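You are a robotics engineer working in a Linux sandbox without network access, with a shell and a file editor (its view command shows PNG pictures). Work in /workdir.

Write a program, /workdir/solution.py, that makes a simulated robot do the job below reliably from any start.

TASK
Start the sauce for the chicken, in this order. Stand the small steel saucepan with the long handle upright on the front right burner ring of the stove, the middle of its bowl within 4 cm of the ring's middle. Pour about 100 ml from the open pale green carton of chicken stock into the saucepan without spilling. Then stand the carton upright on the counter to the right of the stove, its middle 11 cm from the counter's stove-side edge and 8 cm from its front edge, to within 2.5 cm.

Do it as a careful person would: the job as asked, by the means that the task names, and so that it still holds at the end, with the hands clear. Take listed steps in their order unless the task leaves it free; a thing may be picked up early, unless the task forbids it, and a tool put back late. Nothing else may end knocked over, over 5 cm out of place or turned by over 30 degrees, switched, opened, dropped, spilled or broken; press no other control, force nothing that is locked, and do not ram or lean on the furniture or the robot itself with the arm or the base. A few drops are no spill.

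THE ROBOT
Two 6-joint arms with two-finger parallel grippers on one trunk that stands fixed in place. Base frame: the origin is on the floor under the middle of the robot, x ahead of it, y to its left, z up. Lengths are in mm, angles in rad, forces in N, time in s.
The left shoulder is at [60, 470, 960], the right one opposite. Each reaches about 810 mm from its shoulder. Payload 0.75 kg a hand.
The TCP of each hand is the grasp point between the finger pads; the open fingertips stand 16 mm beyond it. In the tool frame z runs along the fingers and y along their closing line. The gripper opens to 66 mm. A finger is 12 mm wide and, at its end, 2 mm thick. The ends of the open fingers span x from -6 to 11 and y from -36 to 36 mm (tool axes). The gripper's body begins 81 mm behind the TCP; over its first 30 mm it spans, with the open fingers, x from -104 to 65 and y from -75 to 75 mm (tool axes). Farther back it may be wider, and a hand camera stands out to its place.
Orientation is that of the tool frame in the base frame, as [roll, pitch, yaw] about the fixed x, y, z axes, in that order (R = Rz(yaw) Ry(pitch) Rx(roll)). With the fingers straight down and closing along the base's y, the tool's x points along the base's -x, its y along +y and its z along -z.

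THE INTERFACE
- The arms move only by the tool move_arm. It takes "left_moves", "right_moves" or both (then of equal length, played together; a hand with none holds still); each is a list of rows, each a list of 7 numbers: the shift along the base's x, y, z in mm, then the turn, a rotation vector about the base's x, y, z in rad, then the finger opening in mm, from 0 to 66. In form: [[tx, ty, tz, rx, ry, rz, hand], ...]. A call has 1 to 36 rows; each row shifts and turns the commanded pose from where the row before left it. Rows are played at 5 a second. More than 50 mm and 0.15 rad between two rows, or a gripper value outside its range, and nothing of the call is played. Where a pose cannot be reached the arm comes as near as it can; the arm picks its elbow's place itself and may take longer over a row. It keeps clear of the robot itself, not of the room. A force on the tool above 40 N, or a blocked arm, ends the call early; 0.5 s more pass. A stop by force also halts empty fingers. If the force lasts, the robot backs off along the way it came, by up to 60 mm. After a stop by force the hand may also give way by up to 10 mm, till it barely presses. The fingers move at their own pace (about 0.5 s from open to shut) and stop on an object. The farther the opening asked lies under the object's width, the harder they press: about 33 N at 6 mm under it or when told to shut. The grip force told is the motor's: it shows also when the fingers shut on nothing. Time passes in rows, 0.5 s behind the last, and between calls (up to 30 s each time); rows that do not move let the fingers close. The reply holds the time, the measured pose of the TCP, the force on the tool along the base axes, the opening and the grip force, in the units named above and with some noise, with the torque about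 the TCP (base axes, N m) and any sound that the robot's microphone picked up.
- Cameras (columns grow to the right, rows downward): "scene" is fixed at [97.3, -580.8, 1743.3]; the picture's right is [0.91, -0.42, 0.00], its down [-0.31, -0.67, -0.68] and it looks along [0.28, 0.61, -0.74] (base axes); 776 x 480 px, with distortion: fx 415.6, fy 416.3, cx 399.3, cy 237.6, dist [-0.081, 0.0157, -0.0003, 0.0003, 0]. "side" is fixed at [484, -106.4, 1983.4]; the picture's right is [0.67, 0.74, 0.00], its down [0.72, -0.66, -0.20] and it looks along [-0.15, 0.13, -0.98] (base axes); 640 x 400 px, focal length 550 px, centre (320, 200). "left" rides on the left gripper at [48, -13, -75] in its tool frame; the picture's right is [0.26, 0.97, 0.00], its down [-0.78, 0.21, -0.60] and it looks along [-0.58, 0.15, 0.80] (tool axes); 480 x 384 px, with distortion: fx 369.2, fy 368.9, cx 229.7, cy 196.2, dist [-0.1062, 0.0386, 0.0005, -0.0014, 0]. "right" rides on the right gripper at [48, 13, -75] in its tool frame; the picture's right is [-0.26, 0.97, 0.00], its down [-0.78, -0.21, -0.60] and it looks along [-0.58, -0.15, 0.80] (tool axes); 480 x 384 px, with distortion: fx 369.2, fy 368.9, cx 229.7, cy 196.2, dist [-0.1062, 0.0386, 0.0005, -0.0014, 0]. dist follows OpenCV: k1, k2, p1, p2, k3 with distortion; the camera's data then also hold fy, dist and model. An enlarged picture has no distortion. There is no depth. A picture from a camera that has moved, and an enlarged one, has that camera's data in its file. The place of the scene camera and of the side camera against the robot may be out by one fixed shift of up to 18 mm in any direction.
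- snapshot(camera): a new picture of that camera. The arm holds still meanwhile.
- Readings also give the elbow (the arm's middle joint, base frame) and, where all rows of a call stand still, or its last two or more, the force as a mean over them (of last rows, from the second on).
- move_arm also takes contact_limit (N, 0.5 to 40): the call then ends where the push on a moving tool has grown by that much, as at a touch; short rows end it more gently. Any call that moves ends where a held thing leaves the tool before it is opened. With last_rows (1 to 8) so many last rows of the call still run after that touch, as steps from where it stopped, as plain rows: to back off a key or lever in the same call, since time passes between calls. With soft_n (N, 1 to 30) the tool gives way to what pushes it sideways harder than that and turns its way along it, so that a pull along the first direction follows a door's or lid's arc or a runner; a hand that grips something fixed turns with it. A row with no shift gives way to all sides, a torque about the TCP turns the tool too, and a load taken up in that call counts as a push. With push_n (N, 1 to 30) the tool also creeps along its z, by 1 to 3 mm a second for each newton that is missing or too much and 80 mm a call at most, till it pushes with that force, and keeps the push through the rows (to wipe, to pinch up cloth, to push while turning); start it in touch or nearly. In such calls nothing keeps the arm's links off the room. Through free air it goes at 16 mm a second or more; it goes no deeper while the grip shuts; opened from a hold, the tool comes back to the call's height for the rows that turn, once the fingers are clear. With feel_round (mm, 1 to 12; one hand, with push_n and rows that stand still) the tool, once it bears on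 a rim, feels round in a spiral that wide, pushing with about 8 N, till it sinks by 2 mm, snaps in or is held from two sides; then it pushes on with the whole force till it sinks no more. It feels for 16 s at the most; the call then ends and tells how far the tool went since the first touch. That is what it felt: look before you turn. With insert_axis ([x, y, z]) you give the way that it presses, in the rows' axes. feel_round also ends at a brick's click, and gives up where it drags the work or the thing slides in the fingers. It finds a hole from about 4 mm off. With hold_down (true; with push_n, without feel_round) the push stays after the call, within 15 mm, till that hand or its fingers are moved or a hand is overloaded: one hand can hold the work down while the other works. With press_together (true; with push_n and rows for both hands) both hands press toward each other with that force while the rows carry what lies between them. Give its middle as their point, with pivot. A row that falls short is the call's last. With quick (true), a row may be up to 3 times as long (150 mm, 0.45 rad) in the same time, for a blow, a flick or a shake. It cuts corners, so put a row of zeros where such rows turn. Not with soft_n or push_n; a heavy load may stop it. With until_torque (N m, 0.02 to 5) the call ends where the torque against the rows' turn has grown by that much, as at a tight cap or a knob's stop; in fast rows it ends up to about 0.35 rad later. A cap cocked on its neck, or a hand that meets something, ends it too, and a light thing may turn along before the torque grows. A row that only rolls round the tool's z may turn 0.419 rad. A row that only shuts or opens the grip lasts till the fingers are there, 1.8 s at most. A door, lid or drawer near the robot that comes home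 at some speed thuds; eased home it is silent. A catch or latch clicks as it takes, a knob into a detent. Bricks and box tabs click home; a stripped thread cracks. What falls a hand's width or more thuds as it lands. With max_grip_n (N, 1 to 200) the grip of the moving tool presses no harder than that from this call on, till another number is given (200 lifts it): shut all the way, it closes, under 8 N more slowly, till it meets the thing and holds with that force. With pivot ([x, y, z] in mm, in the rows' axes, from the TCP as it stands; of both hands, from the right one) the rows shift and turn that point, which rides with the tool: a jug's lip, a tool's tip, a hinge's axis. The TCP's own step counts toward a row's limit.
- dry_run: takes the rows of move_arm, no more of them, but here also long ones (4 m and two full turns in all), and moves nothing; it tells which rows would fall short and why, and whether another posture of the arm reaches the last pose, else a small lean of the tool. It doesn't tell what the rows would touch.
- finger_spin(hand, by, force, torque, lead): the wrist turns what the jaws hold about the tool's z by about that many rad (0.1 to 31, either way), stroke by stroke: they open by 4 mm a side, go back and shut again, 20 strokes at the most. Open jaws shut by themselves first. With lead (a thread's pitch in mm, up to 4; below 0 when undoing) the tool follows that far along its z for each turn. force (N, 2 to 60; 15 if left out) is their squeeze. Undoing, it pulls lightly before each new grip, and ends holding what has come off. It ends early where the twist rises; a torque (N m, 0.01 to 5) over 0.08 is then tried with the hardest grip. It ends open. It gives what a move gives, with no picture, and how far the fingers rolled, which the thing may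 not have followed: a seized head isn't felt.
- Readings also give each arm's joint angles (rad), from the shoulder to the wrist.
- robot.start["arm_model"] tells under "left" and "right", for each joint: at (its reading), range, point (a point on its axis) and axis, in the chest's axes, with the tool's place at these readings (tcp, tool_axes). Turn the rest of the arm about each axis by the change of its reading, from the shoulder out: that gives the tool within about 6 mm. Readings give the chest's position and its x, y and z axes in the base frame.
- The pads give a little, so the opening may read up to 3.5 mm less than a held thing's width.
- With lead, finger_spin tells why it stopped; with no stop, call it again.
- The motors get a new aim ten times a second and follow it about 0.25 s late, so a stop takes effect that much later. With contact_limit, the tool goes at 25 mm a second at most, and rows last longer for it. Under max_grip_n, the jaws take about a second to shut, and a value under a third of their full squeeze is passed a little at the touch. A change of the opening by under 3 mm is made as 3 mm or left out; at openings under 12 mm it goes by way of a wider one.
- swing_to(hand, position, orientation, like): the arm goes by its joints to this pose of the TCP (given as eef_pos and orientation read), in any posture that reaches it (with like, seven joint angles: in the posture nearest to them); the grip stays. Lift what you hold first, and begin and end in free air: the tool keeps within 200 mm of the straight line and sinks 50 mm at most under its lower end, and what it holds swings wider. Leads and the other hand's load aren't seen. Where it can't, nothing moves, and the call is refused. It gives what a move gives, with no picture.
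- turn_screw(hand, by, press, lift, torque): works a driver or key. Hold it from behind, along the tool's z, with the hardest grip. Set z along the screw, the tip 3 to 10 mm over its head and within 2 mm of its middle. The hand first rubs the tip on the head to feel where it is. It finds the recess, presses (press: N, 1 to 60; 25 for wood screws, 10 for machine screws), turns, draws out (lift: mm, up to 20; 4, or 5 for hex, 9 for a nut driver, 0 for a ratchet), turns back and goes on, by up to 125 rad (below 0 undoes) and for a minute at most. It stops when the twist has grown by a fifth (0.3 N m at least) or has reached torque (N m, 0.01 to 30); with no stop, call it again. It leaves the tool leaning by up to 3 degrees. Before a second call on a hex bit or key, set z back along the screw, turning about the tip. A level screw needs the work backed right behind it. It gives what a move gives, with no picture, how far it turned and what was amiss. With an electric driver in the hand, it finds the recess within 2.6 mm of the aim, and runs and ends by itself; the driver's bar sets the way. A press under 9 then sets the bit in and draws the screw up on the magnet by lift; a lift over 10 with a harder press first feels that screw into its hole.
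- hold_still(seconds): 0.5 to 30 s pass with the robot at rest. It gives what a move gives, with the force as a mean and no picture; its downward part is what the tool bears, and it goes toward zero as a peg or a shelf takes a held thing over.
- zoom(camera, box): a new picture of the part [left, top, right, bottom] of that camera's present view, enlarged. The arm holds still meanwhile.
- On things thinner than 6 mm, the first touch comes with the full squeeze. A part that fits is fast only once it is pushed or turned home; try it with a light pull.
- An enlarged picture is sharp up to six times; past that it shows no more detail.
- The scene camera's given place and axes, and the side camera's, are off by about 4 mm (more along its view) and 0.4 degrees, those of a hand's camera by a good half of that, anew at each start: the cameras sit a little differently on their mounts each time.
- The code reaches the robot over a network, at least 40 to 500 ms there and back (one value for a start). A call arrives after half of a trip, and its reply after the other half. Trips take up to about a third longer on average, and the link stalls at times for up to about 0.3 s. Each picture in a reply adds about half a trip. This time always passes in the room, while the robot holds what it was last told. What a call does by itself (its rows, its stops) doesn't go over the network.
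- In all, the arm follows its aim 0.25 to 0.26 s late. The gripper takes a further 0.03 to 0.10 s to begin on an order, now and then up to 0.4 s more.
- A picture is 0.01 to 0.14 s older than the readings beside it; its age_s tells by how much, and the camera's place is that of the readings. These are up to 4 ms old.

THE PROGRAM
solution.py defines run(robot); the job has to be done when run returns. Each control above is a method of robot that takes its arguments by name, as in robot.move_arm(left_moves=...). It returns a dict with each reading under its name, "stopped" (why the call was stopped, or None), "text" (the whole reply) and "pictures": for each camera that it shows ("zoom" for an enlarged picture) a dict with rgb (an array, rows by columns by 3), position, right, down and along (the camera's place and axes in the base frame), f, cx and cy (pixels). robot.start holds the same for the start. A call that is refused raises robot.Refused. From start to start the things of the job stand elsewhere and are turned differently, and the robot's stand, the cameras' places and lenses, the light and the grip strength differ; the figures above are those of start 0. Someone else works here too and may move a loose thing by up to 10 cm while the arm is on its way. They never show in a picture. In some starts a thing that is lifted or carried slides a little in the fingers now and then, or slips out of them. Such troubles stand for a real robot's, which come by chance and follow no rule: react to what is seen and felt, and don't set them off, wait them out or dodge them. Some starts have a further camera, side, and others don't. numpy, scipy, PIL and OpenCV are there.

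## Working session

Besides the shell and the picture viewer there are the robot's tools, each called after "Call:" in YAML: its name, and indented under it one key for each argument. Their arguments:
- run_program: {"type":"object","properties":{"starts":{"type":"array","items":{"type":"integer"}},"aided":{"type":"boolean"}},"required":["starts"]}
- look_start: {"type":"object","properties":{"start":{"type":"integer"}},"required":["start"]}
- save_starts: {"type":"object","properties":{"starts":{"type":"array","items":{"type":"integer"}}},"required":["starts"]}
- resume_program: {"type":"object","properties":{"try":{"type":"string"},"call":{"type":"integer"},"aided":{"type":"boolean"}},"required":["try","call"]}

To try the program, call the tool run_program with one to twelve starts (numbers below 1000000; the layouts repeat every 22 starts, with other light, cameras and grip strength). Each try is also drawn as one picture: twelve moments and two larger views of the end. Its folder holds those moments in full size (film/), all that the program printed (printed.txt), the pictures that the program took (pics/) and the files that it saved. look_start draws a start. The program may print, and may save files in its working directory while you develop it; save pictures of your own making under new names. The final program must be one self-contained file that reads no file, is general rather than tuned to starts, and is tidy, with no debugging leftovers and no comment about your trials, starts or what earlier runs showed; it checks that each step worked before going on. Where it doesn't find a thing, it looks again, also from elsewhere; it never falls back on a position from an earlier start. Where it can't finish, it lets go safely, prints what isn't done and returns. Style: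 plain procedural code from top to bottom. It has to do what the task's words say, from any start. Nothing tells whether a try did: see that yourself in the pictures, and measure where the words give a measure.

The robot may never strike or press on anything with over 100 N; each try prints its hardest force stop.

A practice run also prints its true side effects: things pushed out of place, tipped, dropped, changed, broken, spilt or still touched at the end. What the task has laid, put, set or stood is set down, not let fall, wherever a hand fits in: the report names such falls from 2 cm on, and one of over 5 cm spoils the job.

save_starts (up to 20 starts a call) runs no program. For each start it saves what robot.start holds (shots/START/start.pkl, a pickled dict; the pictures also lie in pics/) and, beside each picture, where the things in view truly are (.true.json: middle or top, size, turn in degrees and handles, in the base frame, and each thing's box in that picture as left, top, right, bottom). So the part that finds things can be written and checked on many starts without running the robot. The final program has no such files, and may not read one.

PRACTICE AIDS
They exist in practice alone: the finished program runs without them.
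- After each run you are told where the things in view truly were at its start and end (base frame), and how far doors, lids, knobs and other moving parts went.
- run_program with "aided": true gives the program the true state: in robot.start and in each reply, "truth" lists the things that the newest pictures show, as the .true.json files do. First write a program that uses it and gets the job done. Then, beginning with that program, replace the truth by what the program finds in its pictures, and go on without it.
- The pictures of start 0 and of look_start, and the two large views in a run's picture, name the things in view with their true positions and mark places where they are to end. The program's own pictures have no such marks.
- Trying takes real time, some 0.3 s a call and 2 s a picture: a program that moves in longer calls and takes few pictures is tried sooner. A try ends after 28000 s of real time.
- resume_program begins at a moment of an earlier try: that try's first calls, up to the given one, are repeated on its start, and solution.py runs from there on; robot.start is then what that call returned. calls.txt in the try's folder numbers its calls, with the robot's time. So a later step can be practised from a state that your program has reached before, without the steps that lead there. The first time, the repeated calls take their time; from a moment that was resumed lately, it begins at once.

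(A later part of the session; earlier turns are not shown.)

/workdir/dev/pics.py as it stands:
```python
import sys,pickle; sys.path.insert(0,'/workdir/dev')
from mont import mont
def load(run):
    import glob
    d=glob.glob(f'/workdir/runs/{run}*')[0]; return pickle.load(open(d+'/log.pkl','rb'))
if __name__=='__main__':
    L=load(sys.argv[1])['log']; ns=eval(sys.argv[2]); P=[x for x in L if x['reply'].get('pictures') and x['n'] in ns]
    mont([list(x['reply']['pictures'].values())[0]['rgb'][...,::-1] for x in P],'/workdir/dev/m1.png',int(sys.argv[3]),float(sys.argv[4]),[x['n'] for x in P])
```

```bash
cd /workdir && cat src/p3*.py src/p4*.py
```

```text
# ---------------------------------------------------------------- pictures

def camera_pose(picture):
    u, _, vt = np.linalg.svd(np.column_stack([picture[k] for k in ("right", "down", "along")]))
    result = pose(picture["position"])
    result[:3, :3] = u @ vt
    return result


def project(view, points):
    seen = apply(np.linalg.inv(view["eye"]), points)
    x, y = np.moveaxis(np.clip(seen[..., :2] / np.maximum(seen[..., 2:], 5), -1.5, 1.5), -1, 0)
    k1, k2, p1, p2, k3 = view.get("dist", np.zeros(5))
    r2 = x * x + y * y
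    k = 1 + r2 * (k1 + r2 * (k2 + r2 * k3))
    u = view["cx"] + view["f"] * (x * k + 2 * p1 * x * y + p2 * (r2 + 2 * x * x))
    v = view["cy"] + view.get("fy", view["f"]) * (y * k + p1 * (r2 + 2 * y * y) + 2 * p2 * x * y)
    return np.stack([u, v], -1) - 0.5


def sample(image, pixels):
    """The image's values at any array of pixel places; zero outside it."""
    flat = np.asarray(pixels, np.float32).reshape(-1, 2)
    padded = np.pad(flat, ((0, -len(flat) % 2048), (0, 0))).reshape(-1, 2048, 2)
    values = cv2.remap(image, padded, None, cv2.INTER_LINEAR).reshape(-1, *image.shape[2:])
    return values[:len(flat)].reshape(*pixels.shape[:-1], *image.shape[2:])


def finger_hull(side, opening):
    inner = opening / 2 - 2
    return np.array([(x, side * (inner + y), z) for z, xs, ys in
                     ((18, (-3, 12), (0, 6)), (-45, (-16, 30), (0, 30))) for x in xs for y in ys])


def as_view(camera, picture):
    """A picture with its camera's corrected pose, and the part that the fingers leave free."""
    view = dict(picture, camera=camera, eye=camera_pose(picture) @ state["correction"][camera])
    view["image"] = cv2.GaussianBlur(picture["rgb"].astype(np.float32), (0, 0), 0.8)
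    view["free"] = np.ones(picture["rgb"].shape[:2], np.float32)
    view["pivot"] = view["eye"][:3, 3]
    if camera in SHOULDER:
        tool = camera_pose(picture) @ np.linalg.inv(state["mount"][camera])
        view["pivot"] = tool[:3, 3]
        for side in (-1, 1):
            hull = project(view, apply(tool, finger_hull(side, opening_now(camera))))
            cv2.fillConvexPoly(view["free"], cv2.convexHull(hull.astype(np.int32)), 0)
    return view


def look(camera, points=None):
    """A new picture; with points, an enlarged one of the part that holds them."""
    robot = state["robot"]
    if points is not None:
        whole = robot.start["pictures"][camera]
        eye = tool_now(camera) @ state["mount"][camera] if camera in SHOULDER else camera_pose(whole)
        pixels = project(dict(whole, eye=eye @ state["correction"][camera]), points)
        size = whole["rgb"].shape[1::-1]
        low, high = np.clip(pixels.min(0), 0, size), np.clip(pixels.max(0), 0, size)
        if (high - low).min() > 20:
            reply = robot.zoom(camera=camera, box=[int(v) for v in (*low, *high)])
            return as_view(camera, reply["pictures"]["zoom"])
    return as_view(camera, robot.snapshot(camera=camera)["pictures"][camera])


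# ---------------------------------------------------------------- fitting outlines to pictures
# A guess has seven numbers: an upright thing's place and yaw, and the turn by which the camera
# (for a hand's camera, the whole hand) is off its reading.

def guess_of(where, error=(0, 0, 0)):
    return np.r_[where[:3, 3], yaw_of(where), error]


def pose_of(guess):
    return pose(guess[:3], Z * guess[3])


def eye_in(view, guess):
    """The camera's pose in the frame of the guessed thing."""
    eye = pose(view["pivot"], guess[4:]) @ pose(-view["pivot"]) @ view["eye"]
    return np.linalg.inv(pose_of(guess)) @ eye


def as_read(guess, offset):
    """The reading at which the hand truly has the pose `offset` in the guessed thing's frame."""
    return stepped(pose_of(guess) @ offset, np.zeros(3), -guess[4:])


def drawn(view, guesses, points):
    """The pixels of a thing's points for each guess."""
    guesses = np.atleast_2d(guesses)
    undo = Rotation.from_rotvec(-guesses[:, 4:])
    axes = (undo * Rotation.from_rotvec(guesses[:, 3:4] * Z)).as_matrix()
    origin = undo.apply(guesses[:, :3] - view["pivot"]) + view["pivot"]
    return project(view, points @ axes.transpose(0, 2, 1) + origin[:, None])


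def direction_field(view, thin):
    """At each pixel the doubled angle of its edge, or thin bright line, weighted by its clearness."""
    if ("field", thin) not in view:
        image = np.sqrt(view["image"] + 10)
        if thin:
            xx, yy, xy = (cv2.Sobel(image.mean(-1), -1, *d) for d in ((2, 0), (0, 2), (1, 1)))
            field = np.dstack([xx - yy, 2 * xy]) * ((xx + yy < 0) / (np.hypot(xx - yy, 2 * xy) + 1))[..., None]
        else:
            gx, gy = (cv2.Sobel(image, -1, *d) for d in ((1, 0), (0, 1)))
            xx, yy, xy = (gx * gx).sum(-1), (gy * gy).sum(-1), (gx * gy).sum(-1)
            field = np.dstack([yy - xx, -2 * xy]) / (xx + yy + 6)[..., None]
        view["field", thin] = field * view["free"][..., None]
    return view["field", thin]


def agreement(view, outline, guesses, blur, every=1):
    """How well, from -1 to 1, the outline runs along the picture's edges for each guess."""
    field = cv2.GaussianBlur(direction_field(view, outline is ring_outline), (0, 0), max(blur, 0.7))
    curves = [curve[::every] for curve in outline(eye_in(view, guesses.mean(0))[:3, 3])]
    inner = np.concatenate([np.arange(len(curve)) > 0 for curve in curves])[1:]
    scores = []
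    for part in np.array_split(guesses, len(guesses) // 1000 + 1):
        pixels = drawn(view, part, np.vstack(curves)).astype(np.float32)
        u, v = np.moveaxis(unit(np.diff(pixels, axis=1)[:, inner]), -1, 0)
        edges = sample(field, pixels[:, 1:][:, inner])
        scores.append((edges[..., 0] * (u * u - v * v) + edges[..., 1] * 2 * u * v).mean(1))
    return np.concatenate(scores)


def search(view, outline, expected, spread, count=2500):
    """The guess near the expected one that fits best, by narrowing down a cloud of guesses."""
    random, points = np.random.default_rng(0), np.vstack(outline(eye_in(view, expected)[:3, 3]))
    moved = drawn(view, expected + np.diag(spread), points) - drawn(view, expected, points)
    unsure = np.median(np.linalg.norm(moved, axis=-1), axis=1).max()
    guesses = expected + spread * random.normal(size=(count, 7))
    for step in 0.12 * 0.62 ** np.arange(7):
        merit = agreement(view, outline, guesses, step * unsure)
        merit *= np.exp(-0.01 * (((guesses - expected) / spread) ** 2).sum(1))
        best = guesses[np.argsort(-merit)[:count // 25]]
        mixed = random.choice(best, (3, count // 2))
        scatter = 0.35 * (mixed[1] - mixed[2]) + step * spread * random.normal(size=mixed[0].shape)
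        guesses = np.vstack([best, mixed[0] + scatter])
    return best[0]


def trace(view, pixels, reach, thin):
    """Search across a drawn curve for the edge, or the thin bright line, that it stands for."""
    normal = unit(np.gradient(pixels, axis=0)) @ [[0, 1], [-1, 0]]
    offsets = np.arange(-reach - 3, reach + 3.1, 0.5)
    across = pixels[:, None] + offsets[:, None] * normal[:, None]
    colour, free = sample(view["image"], across), sample(view["free"], across) > 0.99
    if thin:
        grey = colour.mean(-1)
        strength = 2 * np.maximum(grey[:, 6:-6] - np.maximum(grey[:, :-12], grey[:, 12:]), 0)
    else:
        strength = np.linalg.norm(colour[:, 8:-4] - colour[:, 4:-8], axis=-1)
    strength, offsets = np.sqrt(strength) * (free[:, :-12] & free[:, 12:]), offsets[6:-6]
    backed = strength + 2 * gaussian_filter1d(strength, 2, axis=0, mode="nearest")
    best = (backed * np.exp(-0.25 * (offsets / reach) ** 2)).argmax(1).clip(1, len(offsets) - 2)
    before, peak, after = (strength[np.arange(len(best)), best + k] for k in (-1, 0, 1))
    fine = np.clip(0.5 * (after - before) / np.maximum(2 * peak - before - after, 1e-3), -1, 1)
    in_view = free[:, free.shape[1] // 2]
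    found = pixels + normal * (offsets[best] + 0.5 * fine)[:, None]
    return found, normal, np.clip(peak ** 2 / 12 - 0.3, 0, 1) * in_view, in_view


def refine(view, outline, guess, expected, spread):
    """Lay an outline exactly on the edges near it; also gives the share of it that lies on one."""
    for reach in (4, 3, 2):
        curves = outline(eye_in(view, guess)[:3, 3])
        traced = [trace(view, drawn(view, guess, curve)[0], reach, outline is ring_outline)
                  for curve in curves]
        found, normal, weight, in_view = map(np.concatenate, zip(*traced))

        def gaps(guess):
            return ((drawn(view, guess, np.vstack(curves))[0] - found) * normal).sum(1)

        for scale in (reach / 2, reach / 3):
            trust = 0.5 * weight / np.hypot(1, gaps(guess) / scale)
            guess = least_squares(lambda g: np.r_[trust * gaps(g), (g - expected) / spread], guess,
                                  x_scale=spread, max_nfev=4).x
    (u, v), edges = normal.T, sample(direction_field(view, outline is ring_outline), found)
    along = edges[:, 0] * (v * v - u * u) - edges[:, 1] * 2 * u * v
    on_edge = (np.abs(gaps(guess)) < 1.3) & (along > 0.35)
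    return guess, on_edge.sum() / max(in_view.sum(), 0.4 * len(in_view))


def locate(view, outline, expected, spread):
    """The best guess within about `spread` of the expected one, and its share on edges."""
    spread = np.maximum(spread, 1e-5)
    return refine(view, outline, search(view, outline, expected, spread), expected, spread)


def likely_places(view, outline, cue, middle, half, yaws, count):
    """The best few separate guesses from a sweep over a patch of the worktop."""
    step = 5.
    xs, ys = (np.array_split(np.arange(m - h, m + h + 1, step), 4) for m, h in zip(middle, half))
    tiles = [np.array([(x, y, WORKTOP, yaw, 0, 0, 0) for x in some_xs for y in some_ys])
             for some_xs, some_ys, yaw in itertools.product(xs, ys, yaws)]
    blur = 0.4 * step * view["f"] / np.linalg.norm(view["eye"][:3, 3] - (*middle, WORKTOP))
    scores = np.concatenate([agreement(view, outline, tile, blur, every=2) + 0.3 * cue(view, tile)
                             for tile in tiles])
    guesses, chosen = np.vstack(tiles), []
    for _ in range(count):
        chosen.append(guesses[scores.argmax()])
        scores[np.linalg.norm(guesses[:, :2] - chosen[-1][:2], axis=1) < 16] = -1
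    return chosen


# ---------------------------------------------------------------- outlines, as seen from `eye`

def line(a, b, n):
    return np.array(a, float) + np.linspace(0.04, 0.96, n)[:, None] * np.subtract(b, a)


def arc(radius, height, n, middle=0., half=3.1):
    t = middle + np.linspace(-half, half, n)
    return np.column_stack([radius * np.cos(t), radius * np.sin(t), np.full(n, height)])


def ring_outline(eye):
    return [arc(radius, 0, int(0.8 * radius)) + (x, y, 0) for x, y, radius in RINGS]


def rim_outline(eye):
    return [arc(PAN_RADIUS, PAN_HEIGHT, 90), arc(WALL_RADIUS, WALL_TOP, 90)]


def handle_outline(eye):
    axis = line((100, 0, handle_height(100)), (HANDLE_END, 0, handle_height(HANDLE_END)), 40)
    across = HANDLE_RADIUS * unit(np.cross(axis[-1] - axis[0], eye - axis[0]))
    return [axis + across, axis - across]


def pan_outline(eye):
    return rim_outline(eye) + handle_outline(eye)


def carton_outline(eye):
    """The carton's silhouette, and the mouth of its spout."""
    corners = CARTON_HALF * [(1, 1), (-1, 1), (-1, -1), (1, -1)]
    facing = [eye[1] > CARTON_HALF[1], eye[0] < -CARTON_HALF[0],
              eye[1] < -CARTON_HALF[1], eye[0] > CARTON_HALF[0]]
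    curves = [arc(SPOUT_RADIUS, SPOUT_TOP, 24)] if eye[2] > SPOUT_TOP + 15 else []
    for k in range(4):
        a, b = corners[k], corners[(k + 1) % 4]
        if facing[k]:
            curves.append(line((*a, 0), (*b, 0), 12))
        if facing[k] != (eye[2] > CARTON_HEIGHT):
            curves.append(line((*a, CARTON_HEIGHT), (*b, CARTON_HEIGHT), 24))
        if facing[k] != facing[k - 1]:
            curves.append(line((*a, 0), (*a, CARTON_HEIGHT), 40))
    return curves


def finger_outline(eye):
    """The right hand's open fingers, in its tool frame."""
    far, near = 1 - OPEN / 2, 1 + OPEN / 2
    edges = [((9.7, far, 16), (20.7, far, -20), 30), ((9.7, near, 16), (17, near + 9.6, -15), 25)]
    for y in (far, near):
        edges += [((9.7, y, 16), (-0.5, y, 16), 10), ((-0.5, y, 16), (-10.7, y, -35), 40)]
    return [line(*edge) for edge in edges]


# ---------------------------------------------------------------- choosing views, grips and ways
# An approach is a list of tool poses in a thing's frame. From the first two the hand looks at the
# thing, then it comes straight down; the last is the grip.

def plan_view(hand, target, headings, slopes, distances, obstacles=()):
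    """A posture from which the hand's camera looks at a point; earlier choices are preferred."""
    obstacles = surroundings() + list(obstacles)
    above_fingers = turn(np.cross(unit((0.03, -0.12, 1)), Z)) @ np.linalg.inv(state["mount"][hand])
    options = []
    for choice in itertools.product(*map(enumerate, (headings, slopes, distances))):
        ranks, (heading, slope, distance) = zip(*choice)
        sight = pose(target, Z * heading * DEG) @ turn(Y * (90 + slope) * DEG) @ pose(-Z * distance)
        for roll in np.arange(-3, 4) * 0.5:
            q = joints_for(hand, sight @ turn(Z * (roll - np.pi / 2)) @ above_fingers)
            if q is not None:
                cost = 0.3 * sum(ranks) + 0.15 * abs(roll) + 6 * max(0, 0.25 - ease(q[None]))
                options.append((cost, q))
    for _, q in sorted(options, key=lambda option: option[0]):
        if arm_clearance(hand, [q], obstacles) > 30:
            return q
    return None


def handle_approaches():
    """Approaches to the pan's handle with their costs; a slanting grip lets the pan droop least."""
    approaches = []
    for pitch, roll, flip in itertools.product((45, 55, 30, 15, 0, -15, -30, -45),
                                               (0, -15, 15, -30, 30), (0, 180)):
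        if flip or pitch >= 30:
            grip = (pose((HANDLE_GRIP, 0, handle_height(HANDLE_GRIP)), X * roll * DEG)
                    @ turn(Y * (180 + pitch) * DEG) @ turn(Z * flip * DEG))
            cost = abs(abs(pitch) - 43) / 50 + abs(roll) / 40
            approaches.append((cost, [pose(Z * z) @ grip for z in (100, 55, 0)]))
    return approaches


def carton_approaches():
    """Approaches to the top of the carton's wide faces, with their costs."""
    approaches = []
    for (cost, pitch, x), (extra, back, side) in itertools.product(
            ((0, 50, 10), (0.4, 65, 10), (0.8, 80, 10), (0.5, 45, 16), (1.2, 40, 22)),
            ((0, -50, 30), (0, -50, -30), (0.3, -20, 30), (0.3, -20, -30), (0.6, 10, 0))):
        grip = pose((x, 0, 137), Y * (90 + pitch) * DEG)
        shifts = (back, side, 80), (-4, 0, 55), (0, 0, 0)
        approaches.append((cost + extra, [pose(shift) @ grip for shift in shifts]))
    return approaches


def pouring_grip():
    return pose((-12, 0, 100), Y * 108 * DEG)


def tilted_carton(tilt):
    """The carton's pose, from a spot in the pan, as it tilts to its left; its lip leads the way."""
    angles = np.array([0, 25, 45, 55, 65, 80]) * DEG
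    back = np.interp(tilt, angles, [125, 85, 38, 30, 28, 25])
    height = np.interp(tilt, angles, [210, 210, 202, 192, 180, 160])
    return pose((0, -back, height), -X * tilt) @ pose((0, -SPOUT_RADIUS, -SPOUT_TOP))


def pouring_goals(pan):
    """The easiest ways to pour, each as a cost and the carton's poses as it tilts."""
    grip, obstacles, goals = pouring_grip(), surroundings(but="carton"), []
    for heading, (cost, short) in itertools.product(np.arange(-48, 80, 6), ((0, 10), (0.9, 26))):
        spot = standing(*pan[:2, 3], heading * DEG) @ pose(-X * short)
        places = [spot @ tilted_carton(tilt * DEG) for tilt in range(0, 113, 8)]
        qs = joints_along("right", [place @ grip for place in places])
        if qs is not None:
            gap = min(arm_clearance("right", qs, obstacles),
                      load_clearance(places, carton_balls(), obstacles))
            if gap > 6:
                goals.append((cost + 8 * max(0, 0.4 - ease(qs)) + max(0, 25 - gap) / 8, places))
    return sorted(goals, key=lambda goal: goal[0])[:5]


def standing_goals(place, costs, rise):
    """Goals at a place in the stove's frame, for yaws in degrees with their costs."""
    return [(cost, [pose(Z * z) @ on_stove(place, yaw * DEG) for z in (0, rise / 2, rise)])
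            for yaw, cost in costs]


def way_between(start, end, turned, lead, bow):
    """Poses of a lifted thing: with lead 1 it turns first, with -1 last; it bows to the robot."""
    way = []
    for s in np.linspace(0, 1, 17):
        spin, shift = s + lead * min(s, 1 - s), s - lead * min(s, 1 - s)
        x, y = start[:2, 3] + shift * (end - start)[:2, 3] - (bow * np.sin(np.pi * s), 0)
        way.append(standing(x, y, yaw_of(start) + spin * turned, WORKTOP + LIFT))
    return way


def plan_move(name, starts, approaches, goals, hands=("right",), q=None):
    """The easiest way to take a thing from one of its poses to one of the goals; None if none."""
    balls = pan_balls() if name == "pan" else carton_balls()
    obstacles, ways = surroundings(but=name, worktop=False), []
    for start, (cost, ending), lead, bow in itertools.product(starts, goals, (0, 1, -1), (0, 40)):
        at_first = load_clearance([pose(Z * LIFT) @ start], balls, obstacles)
        for turned in (yaw_of(ending[0]) - yaw_of(start)) % (2 * np.pi) - np.array([0, 2 * np.pi]):
            if abs(turned) < 4.2:
                way = way_between(start, ending[0], turned, lead, bow)
                gap = load_clearance(way, balls, obstacles)
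                if gap > min(12, at_first - 2):
                    extra = 0.1 * abs(turned) + bow / 200 + max(0, 45 - gap) / 30
                    ways.append((cost + extra, start, way, ending))
    options = []
    for hand, first, (cost, approach) in itertools.product(hands, starts, approaches):
        qs = joints_along(hand, through([first @ p for p in approach[:1] + approach], 40, 0.2), q)
        if qs is not None:
            options += [(cost + way_cost, hand, approach, qs, start, way, ending)
                        for way_cost, start, way, ending in ways if start is first]
    obstacles, best = surroundings(but=name), None
    for cost, hand, approach, qs, start, way, ending in sorted(options, key=lambda o: o[0]):
        if best and cost >= best["cost"]:
            break
        if joints_for(hand, ending[0] @ approach[-1], qs[-1]) is None:
            continue
        onward = joints_along(hand, [place @ approach[-1] for place in way + ending], qs[-1])
        if onward is not None:
            qs = np.vstack([qs, onward])
            gap = arm_clearance(hand, qs, obstacles)
            cost += 8 * max(0, 0.25 - ease(qs)) + max(0, 35 - gap) / 15 + max(0, 10 - gap) / 3
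            if gap > 0 and not (best and cost >= best["cost"]):
                best = dict(cost=cost, name=name, hand=hand, approach=approach, qs=qs,
                            start=start, way=way, ending=ending)
    return best


def both_ways_round(carton):
    return [carton, carton @ turn(Z * np.pi)]


def plan_pan_to_ring():
    """The handle is left pointing away from the carton's side, and over the stove if it can be.

    On a ring at the end of the pouring arm's reach, the pan stands a little towards that arm.
    """
    to_arm = (SHOULDER["right"] - state["stove"][:3, 3])[:2]
    place = unit(to_arm) * np.interp(np.linalg.norm(to_arm), (740, 790), (0, 12))
    yaws = [(yaw, abs(yaw - 105) / 120) for yaw in (75, 90, 110, 130, 150, 170, 190)]
    return plan_move("pan", [state["pan"]], handle_approaches(), standing_goals(place, yaws, 50),
                     SHOULDER)


def plan_pouring(carton, goals):
    approaches = [(cost, poses + [pouring_grip()]) for cost, poses in carton_approaches()]
    return plan_move("carton", both_ways_round(carton), approaches, goals)


def plan_carton_to_stage(goals):
    """To a pose at the counter's corner from which the carton can be taken for pouring."""
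    pours = [(yaw, plan_pouring(on_stove(STAGE, yaw * DEG), goals)) for yaw in range(-30, 61, 15)]
    yaws = [(yaw, pour["cost"]) for yaw, pour in pours if pour]
    return plan_move("carton", both_ways_round(state["carton"]), carton_approaches(),
                     standing_goals(STAGE, yaws, 55))


def plan_carton_to_place(starts, approaches, rise, q=None):
    yaws = [(yaw, abs(yaw) / 150) for yaw in range(-45, 106, 15)]
    return plan_move("carton", starts, approaches, standing_goals(CARTON_PLACE, yaws, rise), q=q)
```

```bash
cd /workdir && cat src/p5*.py src/p6*.py
```

```text
# ---------------------------------------------------------------- finding things

def spread_in(view, yaw=0.):
    """How far a guess may be off; a hand's camera is less sure of its pose than the fixed one."""
    if view["camera"] == "scene":
        return np.array([4, 4, 2, yaw, 0.001, 0.001, 0.001])
    return np.array([9, 9, 7, yaw, 0.04, 0.04, 0.02])


def box(where, half, height):
    return apply(where, list(itertools.product((-half[0], half[0]), (-half[1], half[1]), (0, height))))


def brightness(view, guesses, points):
    """The picture's brightness at a thing's points for each guess; negative where out of sight."""
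    pixels = drawn(view, guesses, points)
    return np.where(sample(view["free"], pixels) > 0.99, sample(view["image"], pixels).mean(-1), -1)


def no_cue(view, guesses):
    return 0


def bare_steel(view, guesses):
    """From 0 to 1, along how much of the pan's rim the picture is clearly brighter inside."""
    inside, outside = (brightness(view, guesses, arc(radius, PAN_HEIGHT, 60)) for radius in (62, 88))
    seen = np.minimum(inside, outside) >= 0
    return (seen & (inside > 1.25 * outside + 8)).sum(1) / np.maximum(seen.sum(1), 20)


def dark_mouth(view, guesses):
    """From 0 to 1, how much darker the mouth of the carton's spout is than the top all round it."""
    mouth = brightness(view, guesses, arc(4, SPOUT_TOP - 3, 6)).min(1)
    top = np.sort(brightness(view, guesses, arc(22, CARTON_HEIGHT, 16)), axis=1)[:, 2]
    return np.maximum(top - mouth, 0) / (top + 20) * (mouth >= 0)


def fit_stove(camera, guess):
    """Each fit takes a close picture; it gives the guess and a mark, at least 1 if it is good."""
    view = look(camera, apply(pose_of(guess), np.vstack(ring_outline(None)) * 1.15))
    spread = np.maximum(spread_in(view), [8, 8, 10, 0, 0.007, 0.007, 0.007])
    guess, share = locate(view, ring_outline, guess, spread)
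    return view, guess, share / 0.3


def fit_pan(camera, guess):
    view = look(camera, box(pose_of(guess), (HANDLE_END, HANDLE_END), PAN_HEIGHT))
    guess, _ = locate(view, rim_outline, guess, spread_in(view))
    turned = guess + np.outer(np.arange(240) * 1.5 * DEG, np.eye(7)[3])
    scores = [agreement(view, handle_outline, part, 1.5) for part in np.split(turned, 12)]
    guess, share = locate(view, pan_outline, turned[np.argmax(scores)], spread_in(view, 0.02))
    return view, guess, (share + 0.35 * bare_steel(view, guess)[0]) / 0.83


def fit_carton(camera, guess):
    view = look(camera, box(pose_of(guess), CARTON_HALF + 30, SPOUT_TOP + 20))
    guess, share = locate(view, carton_outline, guess, spread_in(view, 0.12))
    return view, guess, (share + 0.4 * dark_mouth(view, guess)[0]) / 0.83


def lookouts(target):
    """Names cameras to search with, and takes the hands to one viewpoint after another."""
    yield "scene"
    for hand, heading in (("right", 10), ("left", -50), ("right", 40), ("left", -15)):
        q = plan_view(hand, target, heading + np.array([0, -20, 20]), (50, 40, 60), (340, 420, 520, 680))
        if q is not None:
            travel(hand, q)
            yield hand
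            draw_back()
    yield "scene"


def find(name):
    """Search the part of the worktop where a thing can be, and note where it stands."""
    outline, cue, fit, yaws, middle, half = {
        "stove": (ring_outline, no_cue, fit_stove, [0], (550, -50), (250, 550)),
        "pan": (rim_outline, bare_steel, fit_pan, [0], (0, 160), (200, 360)),
        "carton": (carton_outline, dark_mouth, fit_carton, np.arange(0, 180, 15) * DEG,
                   (-40, -240), (150, 200))}[name]
    patch = standing(*middle, 0) if name == "stove" else on_stove(middle)
    last_seen, state[name] = state[name], None
    for camera in lookouts(patch[:3, 3] + Z * 70):
        view = look(camera, box(patch, np.add(half, 50), SPOUT_TOP))
        guesses, fits = likely_places(view, outline, cue, patch[:2, 3], half, yaws, 4), []
        if last_seen is not None:
            guesses.insert(1, guess_of(last_seen))
        for guess in guesses:
            fits.append(fit(camera, guess))
            if fits[-1][2] > 1.2:
                break
        view, guess, mark = max(fits, key=lambda found: found[2])
        if mark >= 1:
            state[name] = standing(*guess[:2], guess[3])
            if camera == "scene" and name == "stove":
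                eye = state[name] @ eye_in(view, guess)
                state["correction"][camera] = np.linalg.inv(camera_pose(view)) @ eye
            elif camera == "scene":
                sight = guess[:3] + Z * PAN_HEIGHT - view["eye"][:3, 3]
                state[name][:2, 3] += sight[:2] * (WORKTOP - guess[2]) / sight[2]
            return
    raise Trouble(f"the {name} is not to be seen")


def take_bearings():
    """Measure the stove with the right hand, so that the fixed camera agrees with the arm."""
    places = []
    for heading in (50, 15, 80, -15):
        target = apply(state["stove"], (0, 50, 0))
        q = plan_view("right", target, heading + np.array([0, -12, 12]), (55, 65, 45), (350, 400, 460))
        if q is not None and len(places) < 2:
            travel("right", q)
            guess, share = locate(look("right"), ring_outline, guess_of(state["stove"]),
                                  [14, 14, 7, 0, 0.05, 0.05, 0.03])
            if share > 0.4:
                places.append(guess[:2])
    if places:
        shift = pose((*np.mean(places, axis=0) - state["stove"][:2, 3], 0))
        eye = camera_pose(state["robot"].start["pictures"]["scene"])
        state["correction"]["scene"] = np.linalg.inv(eye) @ shift @ eye @ state["correction"]["scene"]
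        state["stove"] = shift @ state["stove"]
    draw_back()


def calibrate_right_camera():
    """Find how the camera sits on its mount from where it sees its own fingers."""
    mount = state["mount"]["right"]
    view = as_view("right", state["robot"].start["pictures"]["right"])
    view.update(eye=mount, pivot=mount[:3, 3], free=np.ones_like(view["free"]))
    guess, share = locate(view, finger_outline, np.zeros(7), [2.2, 2.2, 2.2, 0, 0.004, 0.004, 0.004])
    if share > 0.45:
        state["correction"]["right"] = np.linalg.inv(mount) @ eye_in(view, guess)


# ---------------------------------------------------------------- taking and setting down

def line_up(plan):
    """Bring the hand over the thing by its own camera; gives the thing's place as the arm has it."""
    name, hand, approach = plan["name"], plan["hand"], plan["approach"]
    outline, within = (pan_outline, 4.) if name == "pan" else (carton_outline, 1.5)
    guess, spread = guess_of(plan["start"]), np.array([10, 10, 7, 0.05, 0.04, 0.04, 0.02])
    for k, hover in enumerate(approach[:1] + approach[1:2] * 4):
        move(hand, [as_read(guess, hover)])
        settle(hand, as_read(guess, hover))
        guess, share = locate(look(hand), outline, guess, spread)
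        if share < 0.55 or apart(pose_of(guess), plan["start"]) > 30:
            raise Trouble(f"the {name} is not where it was")
        spread = np.array([5, 5, 4, 0.02, 0.015, 0.015, 0.01])
        miss, spin = step_between(tool_now(hand), as_read(guess, hover))
        if k and abs(miss @ pose_of(guess)[:3, 1]) < within and abs(spin[2]) < within / 60:
            break
    return guess


def take(plan):
    """Grip the thing, and note how it sits in the hand and how far the arm's reading is off."""
    name, hand, approach = plan["name"], plan["hand"], plan["approach"]
    least, most = (6, 20) if name == "pan" else (50, 62)
    travel(hand, plan["qs"][0])
    guess = line_up(plan)
    state["rise"][hand] = approach[1][2, 3] - approach[-1][2, 3]
    for offset in approach[2:]:
        tool = as_read(guess, offset)
        arrived = follow(hand, [tool], 7., 0.05)
        settle(hand, tool, within=3., tries=2)
        if not arrived or np.linalg.norm(step_between(tool_now(hand), tool)[0]) > 9:
            raise Trouble(f"the fingers did not come down beside the {name}")
    if not least < set_grip(hand, 0) < most:
        raise Trouble(f"the fingers did not close on the {name}")
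    bias = np.clip(guess[:2] - plan["start"][:2, 3], -16, 16)
    state["load"] = dict(name=name, hand=hand, least=least, bias=pose((*bias, 0)),
                         grip=np.linalg.inv(standing(*guess[:2], guess[3])) @ tool_now(hand))


def load_now():
    load = state["load"]
    return np.linalg.inv(load["bias"]) @ tool_now(load["hand"]) @ np.linalg.inv(load["grip"])


def holding():
    return state["load"] is not None and opening_now(state["load"]["hand"]) > state["load"]["least"]


def carry(places, mm=10., rad=0.06, exactly=False):
    """Take the held thing through poses."""
    load = state["load"]
    tools = [load["bias"] @ place @ load["grip"] for place in places]
    arrived = follow(load["hand"], tools, mm, rad, holding)
    if not holding():
        raise Trouble(f"the {load['name']} slipped out of the fingers")
    if not arrived:
        raise Trouble(f"the {load['name']} met something on its way")
    if exactly:
        settle(load["hand"], tools[-1], within=2.5)


def set_down():
    """Lower the held thing until the hand sinks no more, then ease the pressure.

    The pan goes no lower than it stood, because a push on its handle would tip it.
    """
    hand, step = state["load"]["hand"], 4
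    lowest = 3 if state["load"]["name"] == "pan" else -25
    heights = [load_now()[2, 3] - WORKTOP]
    while heights[-1] > lowest and holding() and move(hand, [pose(-step * Z) @ tool_now(hand)]):
        heights.append(load_now()[2, 3] - WORKTOP)
        patience = 3 if heights[-1] < 5 else 7
        if len(heights) > patience and heights[-1 - patience] - heights[-1] < 4:
            break
    lag = step * (len(heights) - 1) - (heights[0] - heights[-1])
    if lag > 14:
        move(hand, [pose(Z * (lag - 12)) @ tool_now(hand)], mm=8)
    state[state["load"]["name"]] = standing(*load_now()[:2, 3], yaw_of(load_now()))


def let_go():
    """Set down whatever is held, open the hands and lift them clear."""
    if holding():
        set_down()
    state["load"] = None
    for hand in SHOULDER:
        before, rise = tool_now(hand), state["rise"][hand]
        if state["grip"][hand] < OPEN:
            set_grip(hand, OPEN)
        if rise:
            follow(hand, [pose(Z * (rise + 8)) @ before], 10., 0.06)
        state["rise"][hand] = 0


def shift_thing(plan, what):
    if plan is None:
        raise Trouble(f"there is no way to take {what}")
    take(plan)
    carry(plan["way"], exactly=True)
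    let_go()
```

```bash
cd /workdir && cat src/p7*.py src/p8*.py; cat dev/shim.py; cat dev/mk.sh; cat dev/ed.py; cat dev/lib.py
```

```text
# ---------------------------------------------------------------- pouring

def capacity(tilt):
    """The ml that stay in the carton at a tilt."""
    heights = np.linspace(0, CAVITY[2], 100)
    surface = LIP_DEPTH * np.sin(tilt) + max(CAVITY[2] * np.cos(tilt), SPOUT_TOP * np.cos(tilt))
    depths = np.clip((surface - heights * np.cos(tilt)) / np.sin(tilt), 0, CAVITY[1])
    return depths.mean() * CAVITY[0] * CAVITY[2] / 1000


def tilt_now():
    return np.arccos(load_now()[2, 2])


def watch_pan(guess):
    """A close picture of the pan from the left hand, and the rim's place in it."""
    view = look("left", apply(pose_of(guess), np.vstack([arc(100, PAN_HEIGHT, 12), arc(90, 0, 12)])))
    guess, share = locate(view, rim_outline, guess, [3, 3, 2, 0, 0.01, 0.01, 0.005])
    if share < 0.45 or apart(pose_of(guess), state["pan"]) > 30:
        raise Trouble("the pan is not where it was")
    return view, guess


def yellowness(colours):
    return (colours[..., 1] - colours[..., 2]) / (colours.sum(-1) + 150)


def floor_tint(view, guess):
    """The yellowness at points of the pan's floor; not a number where the wall hides it."""
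    xs, ys = np.meshgrid(*[np.linspace(-POOL_RADIUS, POOL_RADIUS, 61)] * 2)
    points = np.column_stack([xs.ravel(), ys.ravel(), np.full(xs.size, FLOOR_HEIGHT + 2)])
    eye = eye_in(view, guess)[:3, 3]
    at_rim = points + (eye - points) * (PAN_HEIGHT - points[:, 2:]) / (eye[2] - points[:, 2:])
    pixels = drawn(view, guess, points)[0]
    seen = ((np.hypot(*points.T[:2]) < POOL_RADIUS) & (np.hypot(*at_rim.T[:2]) < WALL_RADIUS - 4)
            & (sample(view["free"], pixels) > 0.99))
    return np.where(seen, yellowness(sample(view["image"], pixels)), np.nan).reshape(xs.shape)


def covered_share(tint, dry):
    """The share of the floor that stock covers, leaving out what mirrored yellow when dry."""
    mirrored = cv2.dilate((np.nan_to_num(dry) > 0.09).astype(np.uint8), np.ones((7, 7))) > 0
    usable = np.isfinite(tint + dry) & ~mirrored
    return (tint[usable] > 0.11).mean()


def stock_level(view, guess):
    """The height of the stock's edge on the far wall: a thin dark line, or a step in colour."""
    eye, heights = eye_in(view, guess)[:3, 3], np.arange(4, 26, 0.2)
    wall = np.array([arc(FLOOR_RADIUS, z, 160, np.arctan2(-eye[1], -eye[0]), 0.8) for z in heights])
    colours = sample(view["image"], drawn(view, guess, wall.reshape(-1, 3))[0]).reshape(*wall.shape)
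    light, tint = np.log(colours[..., 1] + 10), yellowness(colours)
    dip = np.minimum(light[:-14], light[14:]) - light[7:-7]
    drop = (tint[:-14] - tint[14:]) * (tint[:-14] > 0.11)
    score = gaussian_filter1d((np.clip(dip / 0.06, 0, 1) + np.clip(drop / 0.2, 0, 1)).mean(1), 2)
    return heights[7:-7][score.argmax()], score.max()


def tilt_on(spot, tilt, ml):
    """Tilt so much further that about so many ml leave the carton; gives the new tilt."""
    tilts = tilt + np.linspace(0, 4 * DEG, 21)
    tilt = np.interp(ml, [capacity(tilt) - capacity(t) for t in tilts], tilts)
    if tilt > 120 * DEG:
        raise Trouble("the carton is empty")
    carry([spot @ tilted_carton(tilt)], mm=8., rad=0.02)
    return tilt


def pour(spot):
    """Tilt in small steps until the wanted amount has left the carton.

    The first pool on the pan's floor tells how full the carton was, and from then on its tilt
    tells what is left in it. A pool is measured once the splashes round it have run off.
    """
    view = look("left")
    _, guess = watch_pan(locate(view, rim_outline, guess_of(state["pan"]), spread_in(view))[0])
    carry([spot @ tilted_carton(tilt * DEG) for tilt in range(0, 45, 4)])
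    view, guess = watch_pan(guess)
    dry, tilt, share = floor_tint(view, guess), tilt_now(), 0
    while state["poured"] < POOL_ML:
        tilt = tilt_on(spot, tilt, 18 if share > 0.03 else 24)
        for seconds in (2, 22):
            wait(seconds)
            view, guess = watch_pan(guess)
            share = covered_share(floor_tint(view, guess), dry)
            if share < 0.03:
                break
        if share < 0.9 or state["poured"] < 4:
            state["fill"] = capacity(tilt_now()) + POOL_ML * share
        state["poured"] = POOL_ML * share
        if share >= 0.9:
            state["poured"] = max(POOL_ML, state["fill"] - capacity(tilt_now()))
    while state["poured"] < WANTED_ML - 5:
        left = capacity(tilt) - (state["fill"] - WANTED_ML)
        tilt = tilt_on(spot, tilt, np.clip(left, 6, 24))
        wait(12 if left < 24 else 2)
        state["poured"] = max(state["poured"], state["fill"] - capacity(tilt_now()))
        view, guess = watch_pan(guess)
        floor_tint(view, guess)


def right_carton(spot):
    """Tilt the carton back along the way it came, and let its lip drip off over the pan."""
    for end, seconds in ((55 * DEG, 4), (0, 0.5)):
        if tilt_now() > end:
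            tilts = np.arange(end, tilt_now(), 4 * DEG)[::-1]
            carry([spot @ tilted_carton(tilt) for tilt in tilts], mm=10., rad=0.05)
            wait(seconds)


def pour_stock(plan):
    """Pour while the left hand watches the pan, then stand the carton in its place."""
    spot = plan["ending"][0] @ np.linalg.inv(tilted_carton(0))
    balls = np.vstack([arm_balls("right", q) for q in plan["qs"][::2]])
    swept = np.array([(x, y, 0, 0, r, z - r, z + r) for x, y, z, r in balls])
    busy = [(np.eye(4), swept)] + [carton_blocks(place) for place in plan["ending"]]
    q = plan_view("left", apply(state["pan"], Z * 35), yaw_of(spot) / DEG - np.array([85, 65, 105, 45]),
                  (54, 48, 60), (300, 360, 430, 500), busy)
    if q is None:
        raise Trouble("there is no place from which to watch the pan")
    travel("left", q)
    take(plan)
    carry(plan["way"])
    try:
        pour(spot)
    finally:
        if holding():
            right_carton(spot)
            onward = None
            if state["poured"] > 0.75 * WANTED_ML:
                onward = plan_carton_to_place([load_now()], [(0, [state["load"]["grip"]])], 100,
                                              joints_now("right"))
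            carry(onward["way"] if onward else plan["way"][::-1], exactly=True)
    let_go()


# ---------------------------------------------------------------- the job

def begin(robot):
    pictures = robot.start["pictures"]
    state.clear()
    state.update(robot=robot, reading=robot.start, stove=None, pan=None, carton=None, load=None,
                 fill=None, poured=0., moves=dict(pan=0, carton=0), grip=dict.fromkeys(SHOULDER, OPEN), rise=dict.fromkeys(SHOULDER, 0),
                 correction={camera: np.eye(4) for camera in pictures})
    state["mount"] = {hand: np.linalg.inv(tool_now(hand)) @ camera_pose(pictures[hand])
                      for hand in SHOULDER}


def steps_left():
    """What is still to do, by the latest look. A second go at a step is judged less strictly."""
    def placed(name, place, strict, lenient):
        within = lenient if state["moves"][name] > 1 or (name == "pan" and state["poured"]) else strict
        return state[name] is not None and apart(state[name], on_stove(place)) < within

    done = {"stand the pan on the ring": placed("pan", (0, 0), 26, 32),
            "pour the stock": state["poured"] > 0.75 * WANTED_ML,
            "stand the carton in its place": placed("carton", CARTON_PLACE, 14, 18)}
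    return [step for step in done if not done[step]]


def look_round():
    draw_back()
    if state["stove"] is None:
        find("stove")
        take_bearings()
    for name in ("pan", "carton"):
        find(name)
        draw_back()


def do_step(step):
    if step == "stand the pan on the ring":
        shift_thing(plan_pan_to_ring(), "the pan to the ring")
        state["moves"]["pan"] += 1
    elif step == "pour the stock":
        goals = pouring_goals(state["pan"])
        plan = plan_pouring(state["carton"], goals)
        if plan and (plan["cost"] < 3 or apart(state["carton"], on_stove(STAGE)) < 25):
            pour_stock(plan)
            state["moves"]["carton"] = 1
        else:
            shift_thing(plan_carton_to_stage(goals), "the carton for pouring")
    else:
        plan = plan_carton_to_place(both_ways_round(state["carton"]), carton_approaches(), 55)
        shift_thing(plan, "the carton to its place")
        state["moves"]["carton"] += 1


def run(robot):
    begin(robot)
    calibrate_right_camera()
    troubles = 0
    for _ in range(14):
        try:
            look_round()
            if not steps_left():
                print(f"Done: about {state['poured']:.0f} ml are in the pan.")
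                return
            do_step(steps_left()[0])
        except (Trouble, robot.Refused) as trouble:
            print(f"Trouble: {trouble}.")
            let_go()
            troubles += 1
            if troubles == 7:
                break
    print("Not done:", "; ".join(steps_left()))

import copy, pickle, traceback, sys
cv2.setNumThreads(1)
np.set_printoptions(precision=1, suppress=True, linewidth=200)
LOG=[]; NOTE=[]
def note(*a): NOTE.append(' '.join(map(str,(state['robot'].n,)+a))); open('notes.txt','w').write('\n'.join(NOTE)+'\n')
class Spy:
    def __init__(s,r): s.r=r; s.start=r.start; s.Refused=r.Refused; s.truth={}; s.keep(r.start); s.n=0
    def keep(s,x):
        for t in x.get('truth') or []: s.truth[t['name']]=t
    def __getattr__(s,k):
        def f(**kw):
            x=getattr(s.r,k)(**kw); s.keep(x); s.n+=1
            if x.get('stopped'): note('STOP',x['stopped'])
            extra=[l for l in x['text'].split('\n') if not l.startswith(('left','right','chest','t:','taken','truth')) and 'times' not in l and 'stops so far' not in l and 'stopped in' not in l]
            if extra: note('TEXT',extra)
            y=dict(x); y.pop('truth',0); y['pictures']={a:dict(b,rgb=cv2.imencode('.jpg',b['rgb'],[1,96])[1]) for a,b in (x.get('pictures') or {}).items()}
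            LOG.append(dict(n=s.n,call=k,kw=kw,reply=y,true={a:true_pose(a) for a in ('stove','pan','carton')} if y['pictures'] else None,tag=sys._getframe(2).f_code.co_name,reading=state.get('reading') and {a:b for a,b in state['reading'].items() if a not in('pictures','truth','text')},
                            st={a:copy.deepcopy(state[a]) for a in ('stove','pan','carton','mount','correction','load','poured','fill') if a in state}))
            return x
        return f
def true_pose(name):
    t=state['robot'].truth.get({'stove':'front right burner','pan':'small saucepan','carton':'stock carton'}[name])
    if t is None: return None
    if name=='stove': return standing(*t['top'][:2],0)
    y=t['yaw']*DEG
    if name=='pan': return standing(t['centre'][0]-84*np.cos(y),t['centre'][1]-84*np.sin(y),y)
    return standing(*t['centre'][:2],y+np.pi,912)
_locate=locate
def locate(view,outline,expected,spread):
    g,sh=_locate(view,outline,expected,spread); o=outline.__name__[:-8]
    T=true_pose({'ring':'stove','rim':'pan'}.get(o,o)) if o!='finger' else None
    d=g[:3] if T is None else g[:3]-T[:3,3]; a=g[3] if T is None else wrap(2*(g[3]-yaw_of(T)))/2
    note('  ',sys._getframe(1).f_code.co_name,view['camera'],o,'at' if T is None else 'err',d,f'{a/DEG:.1f}',g[4:]/DEG,f'sh {sh:.2f}')
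    if LOG: LOG[-1].setdefault('fits',[]).append((o,g,sh,expected))
    return g,sh
_take=take
def take(plan):
    note('TAKE',plan['name'],plan['hand'],'cost %.1f'%plan['cost'],plan['approach'][-1][:3,2],plan['approach'][0][:3,3],plan['approach'][0][:3,2],'to yaw %.0f'%(yaw_of(plan['ending'][0])/DEG))
    _take(plan); note('  held',state['load']['grip'][:3,3],opening_now(plan['hand']),'bias',state['load']['bias'][:2,3])
_set_down=set_down
def set_down():
    a=load_now()[:3,3]; _set_down(); note('  down from',a-state['stove'][:3,3],'to',load_now()[:3,3]-state['stove'][:3,3],'tilt %.1f'%(tilt_now()/DEG))
_find=find
def find(name):
    _find(name); T=true_pose(name); S=true_pose('stove')
    if name!='stove': note('FOUND',name,state[name][:2,3]-state['stove'][:2,3],'%.0f'%(yaw_of(state[name])/DEG),'' if T is None or S is None else f'true {T[:2,3]-S[:2,3]}')
def marked(f):
    def g(camera,guess):
        r=f(camera,guess); NOTE[-1]+=f' mark {r[2]:.2f}'
        if len(NOTE)>1 and 'fit_pan' in NOTE[-2] and ' rim ' in NOTE[-2]: NOTE.pop(-2)
        return r
    return g
fit_pan,fit_carton,fit_stove=map(marked,(fit_pan,fit_carton,fit_stove))
_bear=take_bearings
def take_bearings():
    _bear(); S=true_pose('stove'); note('STOVE',state['stove'][:2,3],'' if S is None else S[:2,3])
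_floor=floor_tint
def floor_tint(view,guess):
    t=_floor(view,guess); state.setdefault('dry0',t)
    z,sc=stock_level(view,guess); NOTE.pop()
    if len(NOTE)>1 and NOTE[-1].count(" cov 0.00") and NOTE[-2].count(' cov 0.00'): NOTE.pop()
    note(f"   t{state['reading']['t']:.0f} tilt {tilt_now()/DEG:.2f} cap {capacity(tilt_now()):.0f} cov {covered_share(t,state['dry0']):.2f} lvl {z:.1f} {sc:.2f} rim {LOG[-1]['fits'][-1][2]:.2f} prev {state['poured']:.0f} lip",apply(load_now(),(0,11,177))-state['pan'][:3,3])
    return t
_rc=right_carton
def right_carton(spot):
    _rc(spot)
    try:
        g=[e for e in LOG if e.get('fits')][-1]['fits'][-1][1]; wait(8); v,g=watch_pan(g); NOTE.pop(); note('AUDIT level %.1f %.2f'%stock_level(v,g),'est %.0f fill %s'%(state['poured'],state['fill']))
    except Exception as e: note('AUDIT',e)
_print=print
def print(*a): note('PRINT',*a); _print(*a)
_run=run
def run(robot):
    spy=Spy(robot)
    try: _run(spy)
    finally:
        pickle.dump(dict(start=robot.start,log=LOG),open('log.pkl','wb')); open('notes.txt','w').write('\n'.join(NOTE)+'\n')
#!/bin/bash
# usage: mk.sh [experiment.py]   (with the dev logger)
cd /workdir; cat src/p[1-8]*.py "$@" dev/shim.py > solution.py; python3 -m py_compile solution.py
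def sub(f,a,b):
    import glob
    f=glob.glob(f'/workdir/src/{f}*.py')[0] if len(f)==2 else f
    s=open(f).read(); assert s.count(a)==1,(f,a,s.count(a)); open(f,'w').write(s.replace(a,b))
def redef(f,name,new):
    """replace a top-level function"""
    import glob,re
    f=glob.glob(f'/workdir/src/{f}*.py')[0]; s=open(f).read()
    m=re.search(r'^def '+name+r'\(.*?(?=^\S|\Z)'.replace('.*?','[^\n]*\n.*?'),s,re.S|re.M); assert m,name
    open(f,'w').write(s[:m.start()]+(new.strip('\n')+'\n\n\n' if new.strip() else '')+s[m.end():])
import sys,time,pickle,glob; sys.path.insert(0,'/workdir/dev')
exec(''.join(open(f).read() for f in sorted(glob.glob('/workdir/src/p[1-8]*.py'))))
from pics import load
from mont import mont
from geo import shot
np.set_printoptions(precision=2, suppress=True, linewidth=200)
def pic_of(x):
    p=list(x['reply']['pictures'].values())[0]
    return p if p['rgb'].ndim==3 else dict(p,rgb=cv2.imdecode(p['rgb'],1))
def view_of(run,x):
    """rebuild a view from a log entry"""
    class R: start=run['start']
    begin(R); state['reading']=x['reading']
    for k in ('correction','stove','pan','carton'):
        if k in x['st']: state[k]=x['st'][k]
    return as_view(x['kw']['camera'],pic_of(x))
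def overlay(view,curves,eye=None,s=2,col=(0,255,0),im=None):
    if im is None: im=cv2.resize(view['rgb'][...,::-1],None,fx=s,fy=s,interpolation=cv2.INTER_CUBIC)
    for c in curves:
        for p in (project(view,c,eye)+.5)*s-.5:
            if np.abs(p).max()<5000: cv2.circle(im,tuple(np.int32(p*16)),16,col,-1,cv2.LINE_AA,4)
    return im
def over(view,guess,curves,s=2,col=(0,255,0),im=None):
    if im is None: im=cv2.resize(view['rgb'][...,::-1],None,fx=s,fy=s,interpolation=cv2.INTER_CUBIC)
    for c in curves:
        for p in (drawn(view,guess,c)[0]+.5)*s-.5:
            if np.abs(p).max()<5000: cv2.circle(im,tuple(np.int32(p*16)),18,col,-1,cv2.LINE_AA,4)
    return im
def entry(R,n): return [x for x in R['log'] if x['n']==n][0]
def plot(series,w=600,h=480,xstep=2,title=''):
    im=np.full((h,w,3),255,np.uint8); X_=np.concatenate([s[0] for s in series]); Y_=np.concatenate([s[1] for s in series])
    x0,x1,y0,y1=X_.min(),X_.max(),np.nanmin(Y_),np.nanmax(Y_); fx=lambda x:40+(x-x0)/(x1-x0)*(w-50); fy=lambda y:h-25-(y-y0)/(y1-y0+1e-9)*(h-40)
    for x in np.arange(np.ceil(x0/xstep)*xstep,x1,xstep): cv2.line(im,(int(fx(x)),0),(int(fx(x)),h-20),(220,220,220)); cv2.putText(im,f'{x:g}',(int(fx(x))-8,h-5),0,.4,(0,0,0))
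    for y in np.linspace(y0,y1,6): cv2.putText(im,f'{y:.3g}',(0,int(fy(y))+4),0,.4,(0,0,0))
    cols=[(200,0,0),(0,140,0),(0,0,220),(0,140,200),(160,0,160),(130,130,0),(0,0,0),(120,120,120)]
    for i,s in enumerate(series):
        cv2.polylines(im,[np.int32(np.c_[fx(np.asarray(s[0])),fy(np.nan_to_num(s[1]))]*16)],False,cols[i%8],1,cv2.LINE_AA,4); cv2.putText(im,str(s[2]),(w-130,14+13*i),0,.4,cols[i%8])
    cv2.putText(im,title,(45,14),0,.5,(0,0,0)); return im
def loadr(name): return pickle.load(open(glob.glob(f'/workdir/runs/{name}*/log.pkl')[0],'rb'))
OUT=dict(ring=ring_outline,rim=rim_outline,pan=pan_outline,carton=carton_outline)
def fitpic(R,n,s=1,k=-1):
    x=entry(R,n); v=view_of(R,x)
    if not x.get('fits'): im=cv2.resize(v['rgb'][...,::-1],None,fx=s,fy=s); txt=f'{n}'
    else:
        o,g,sh,e=x['fits'][k]; im=over(v,g,OUT[o](eye_in(v,g)[:3,3]),s=s); txt=f'{n} {o} {sh:.2f}'
    im=np.ascontiguousarray(im); cv2.putText(im,txt,(3,16),0,.6,(0,0,255),2); return im
def fitpics(name,ns,cols=4,h=384):
    R=loadr(name); ims=[fitpic(R,n) for n in ns]; return [cv2.resize(i,(480,384)) if i.shape[0]!=384 else i for i in ims]
def moves(name,a,b):
    for x in loadr(name)['log']:
        if x['call']=='move_arm' and a<=x['n']<=b:
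            h='left' if 'left_moves' in x['kw'] else 'right'; r=np.array(x['kw'][h+'_moves']); y=x['reply']
            print(x['n'],x['tag'],h[0],len(r),r[:,:3].sum(0).round(1),(np.array(y[h+'_eef_pos'])-x['reading'][h+'_eef_pos']).round(1),y[h+'_eef_pos'],np.round(y[h+'_wrist_force']),y[h+'_gripper_width'])
```

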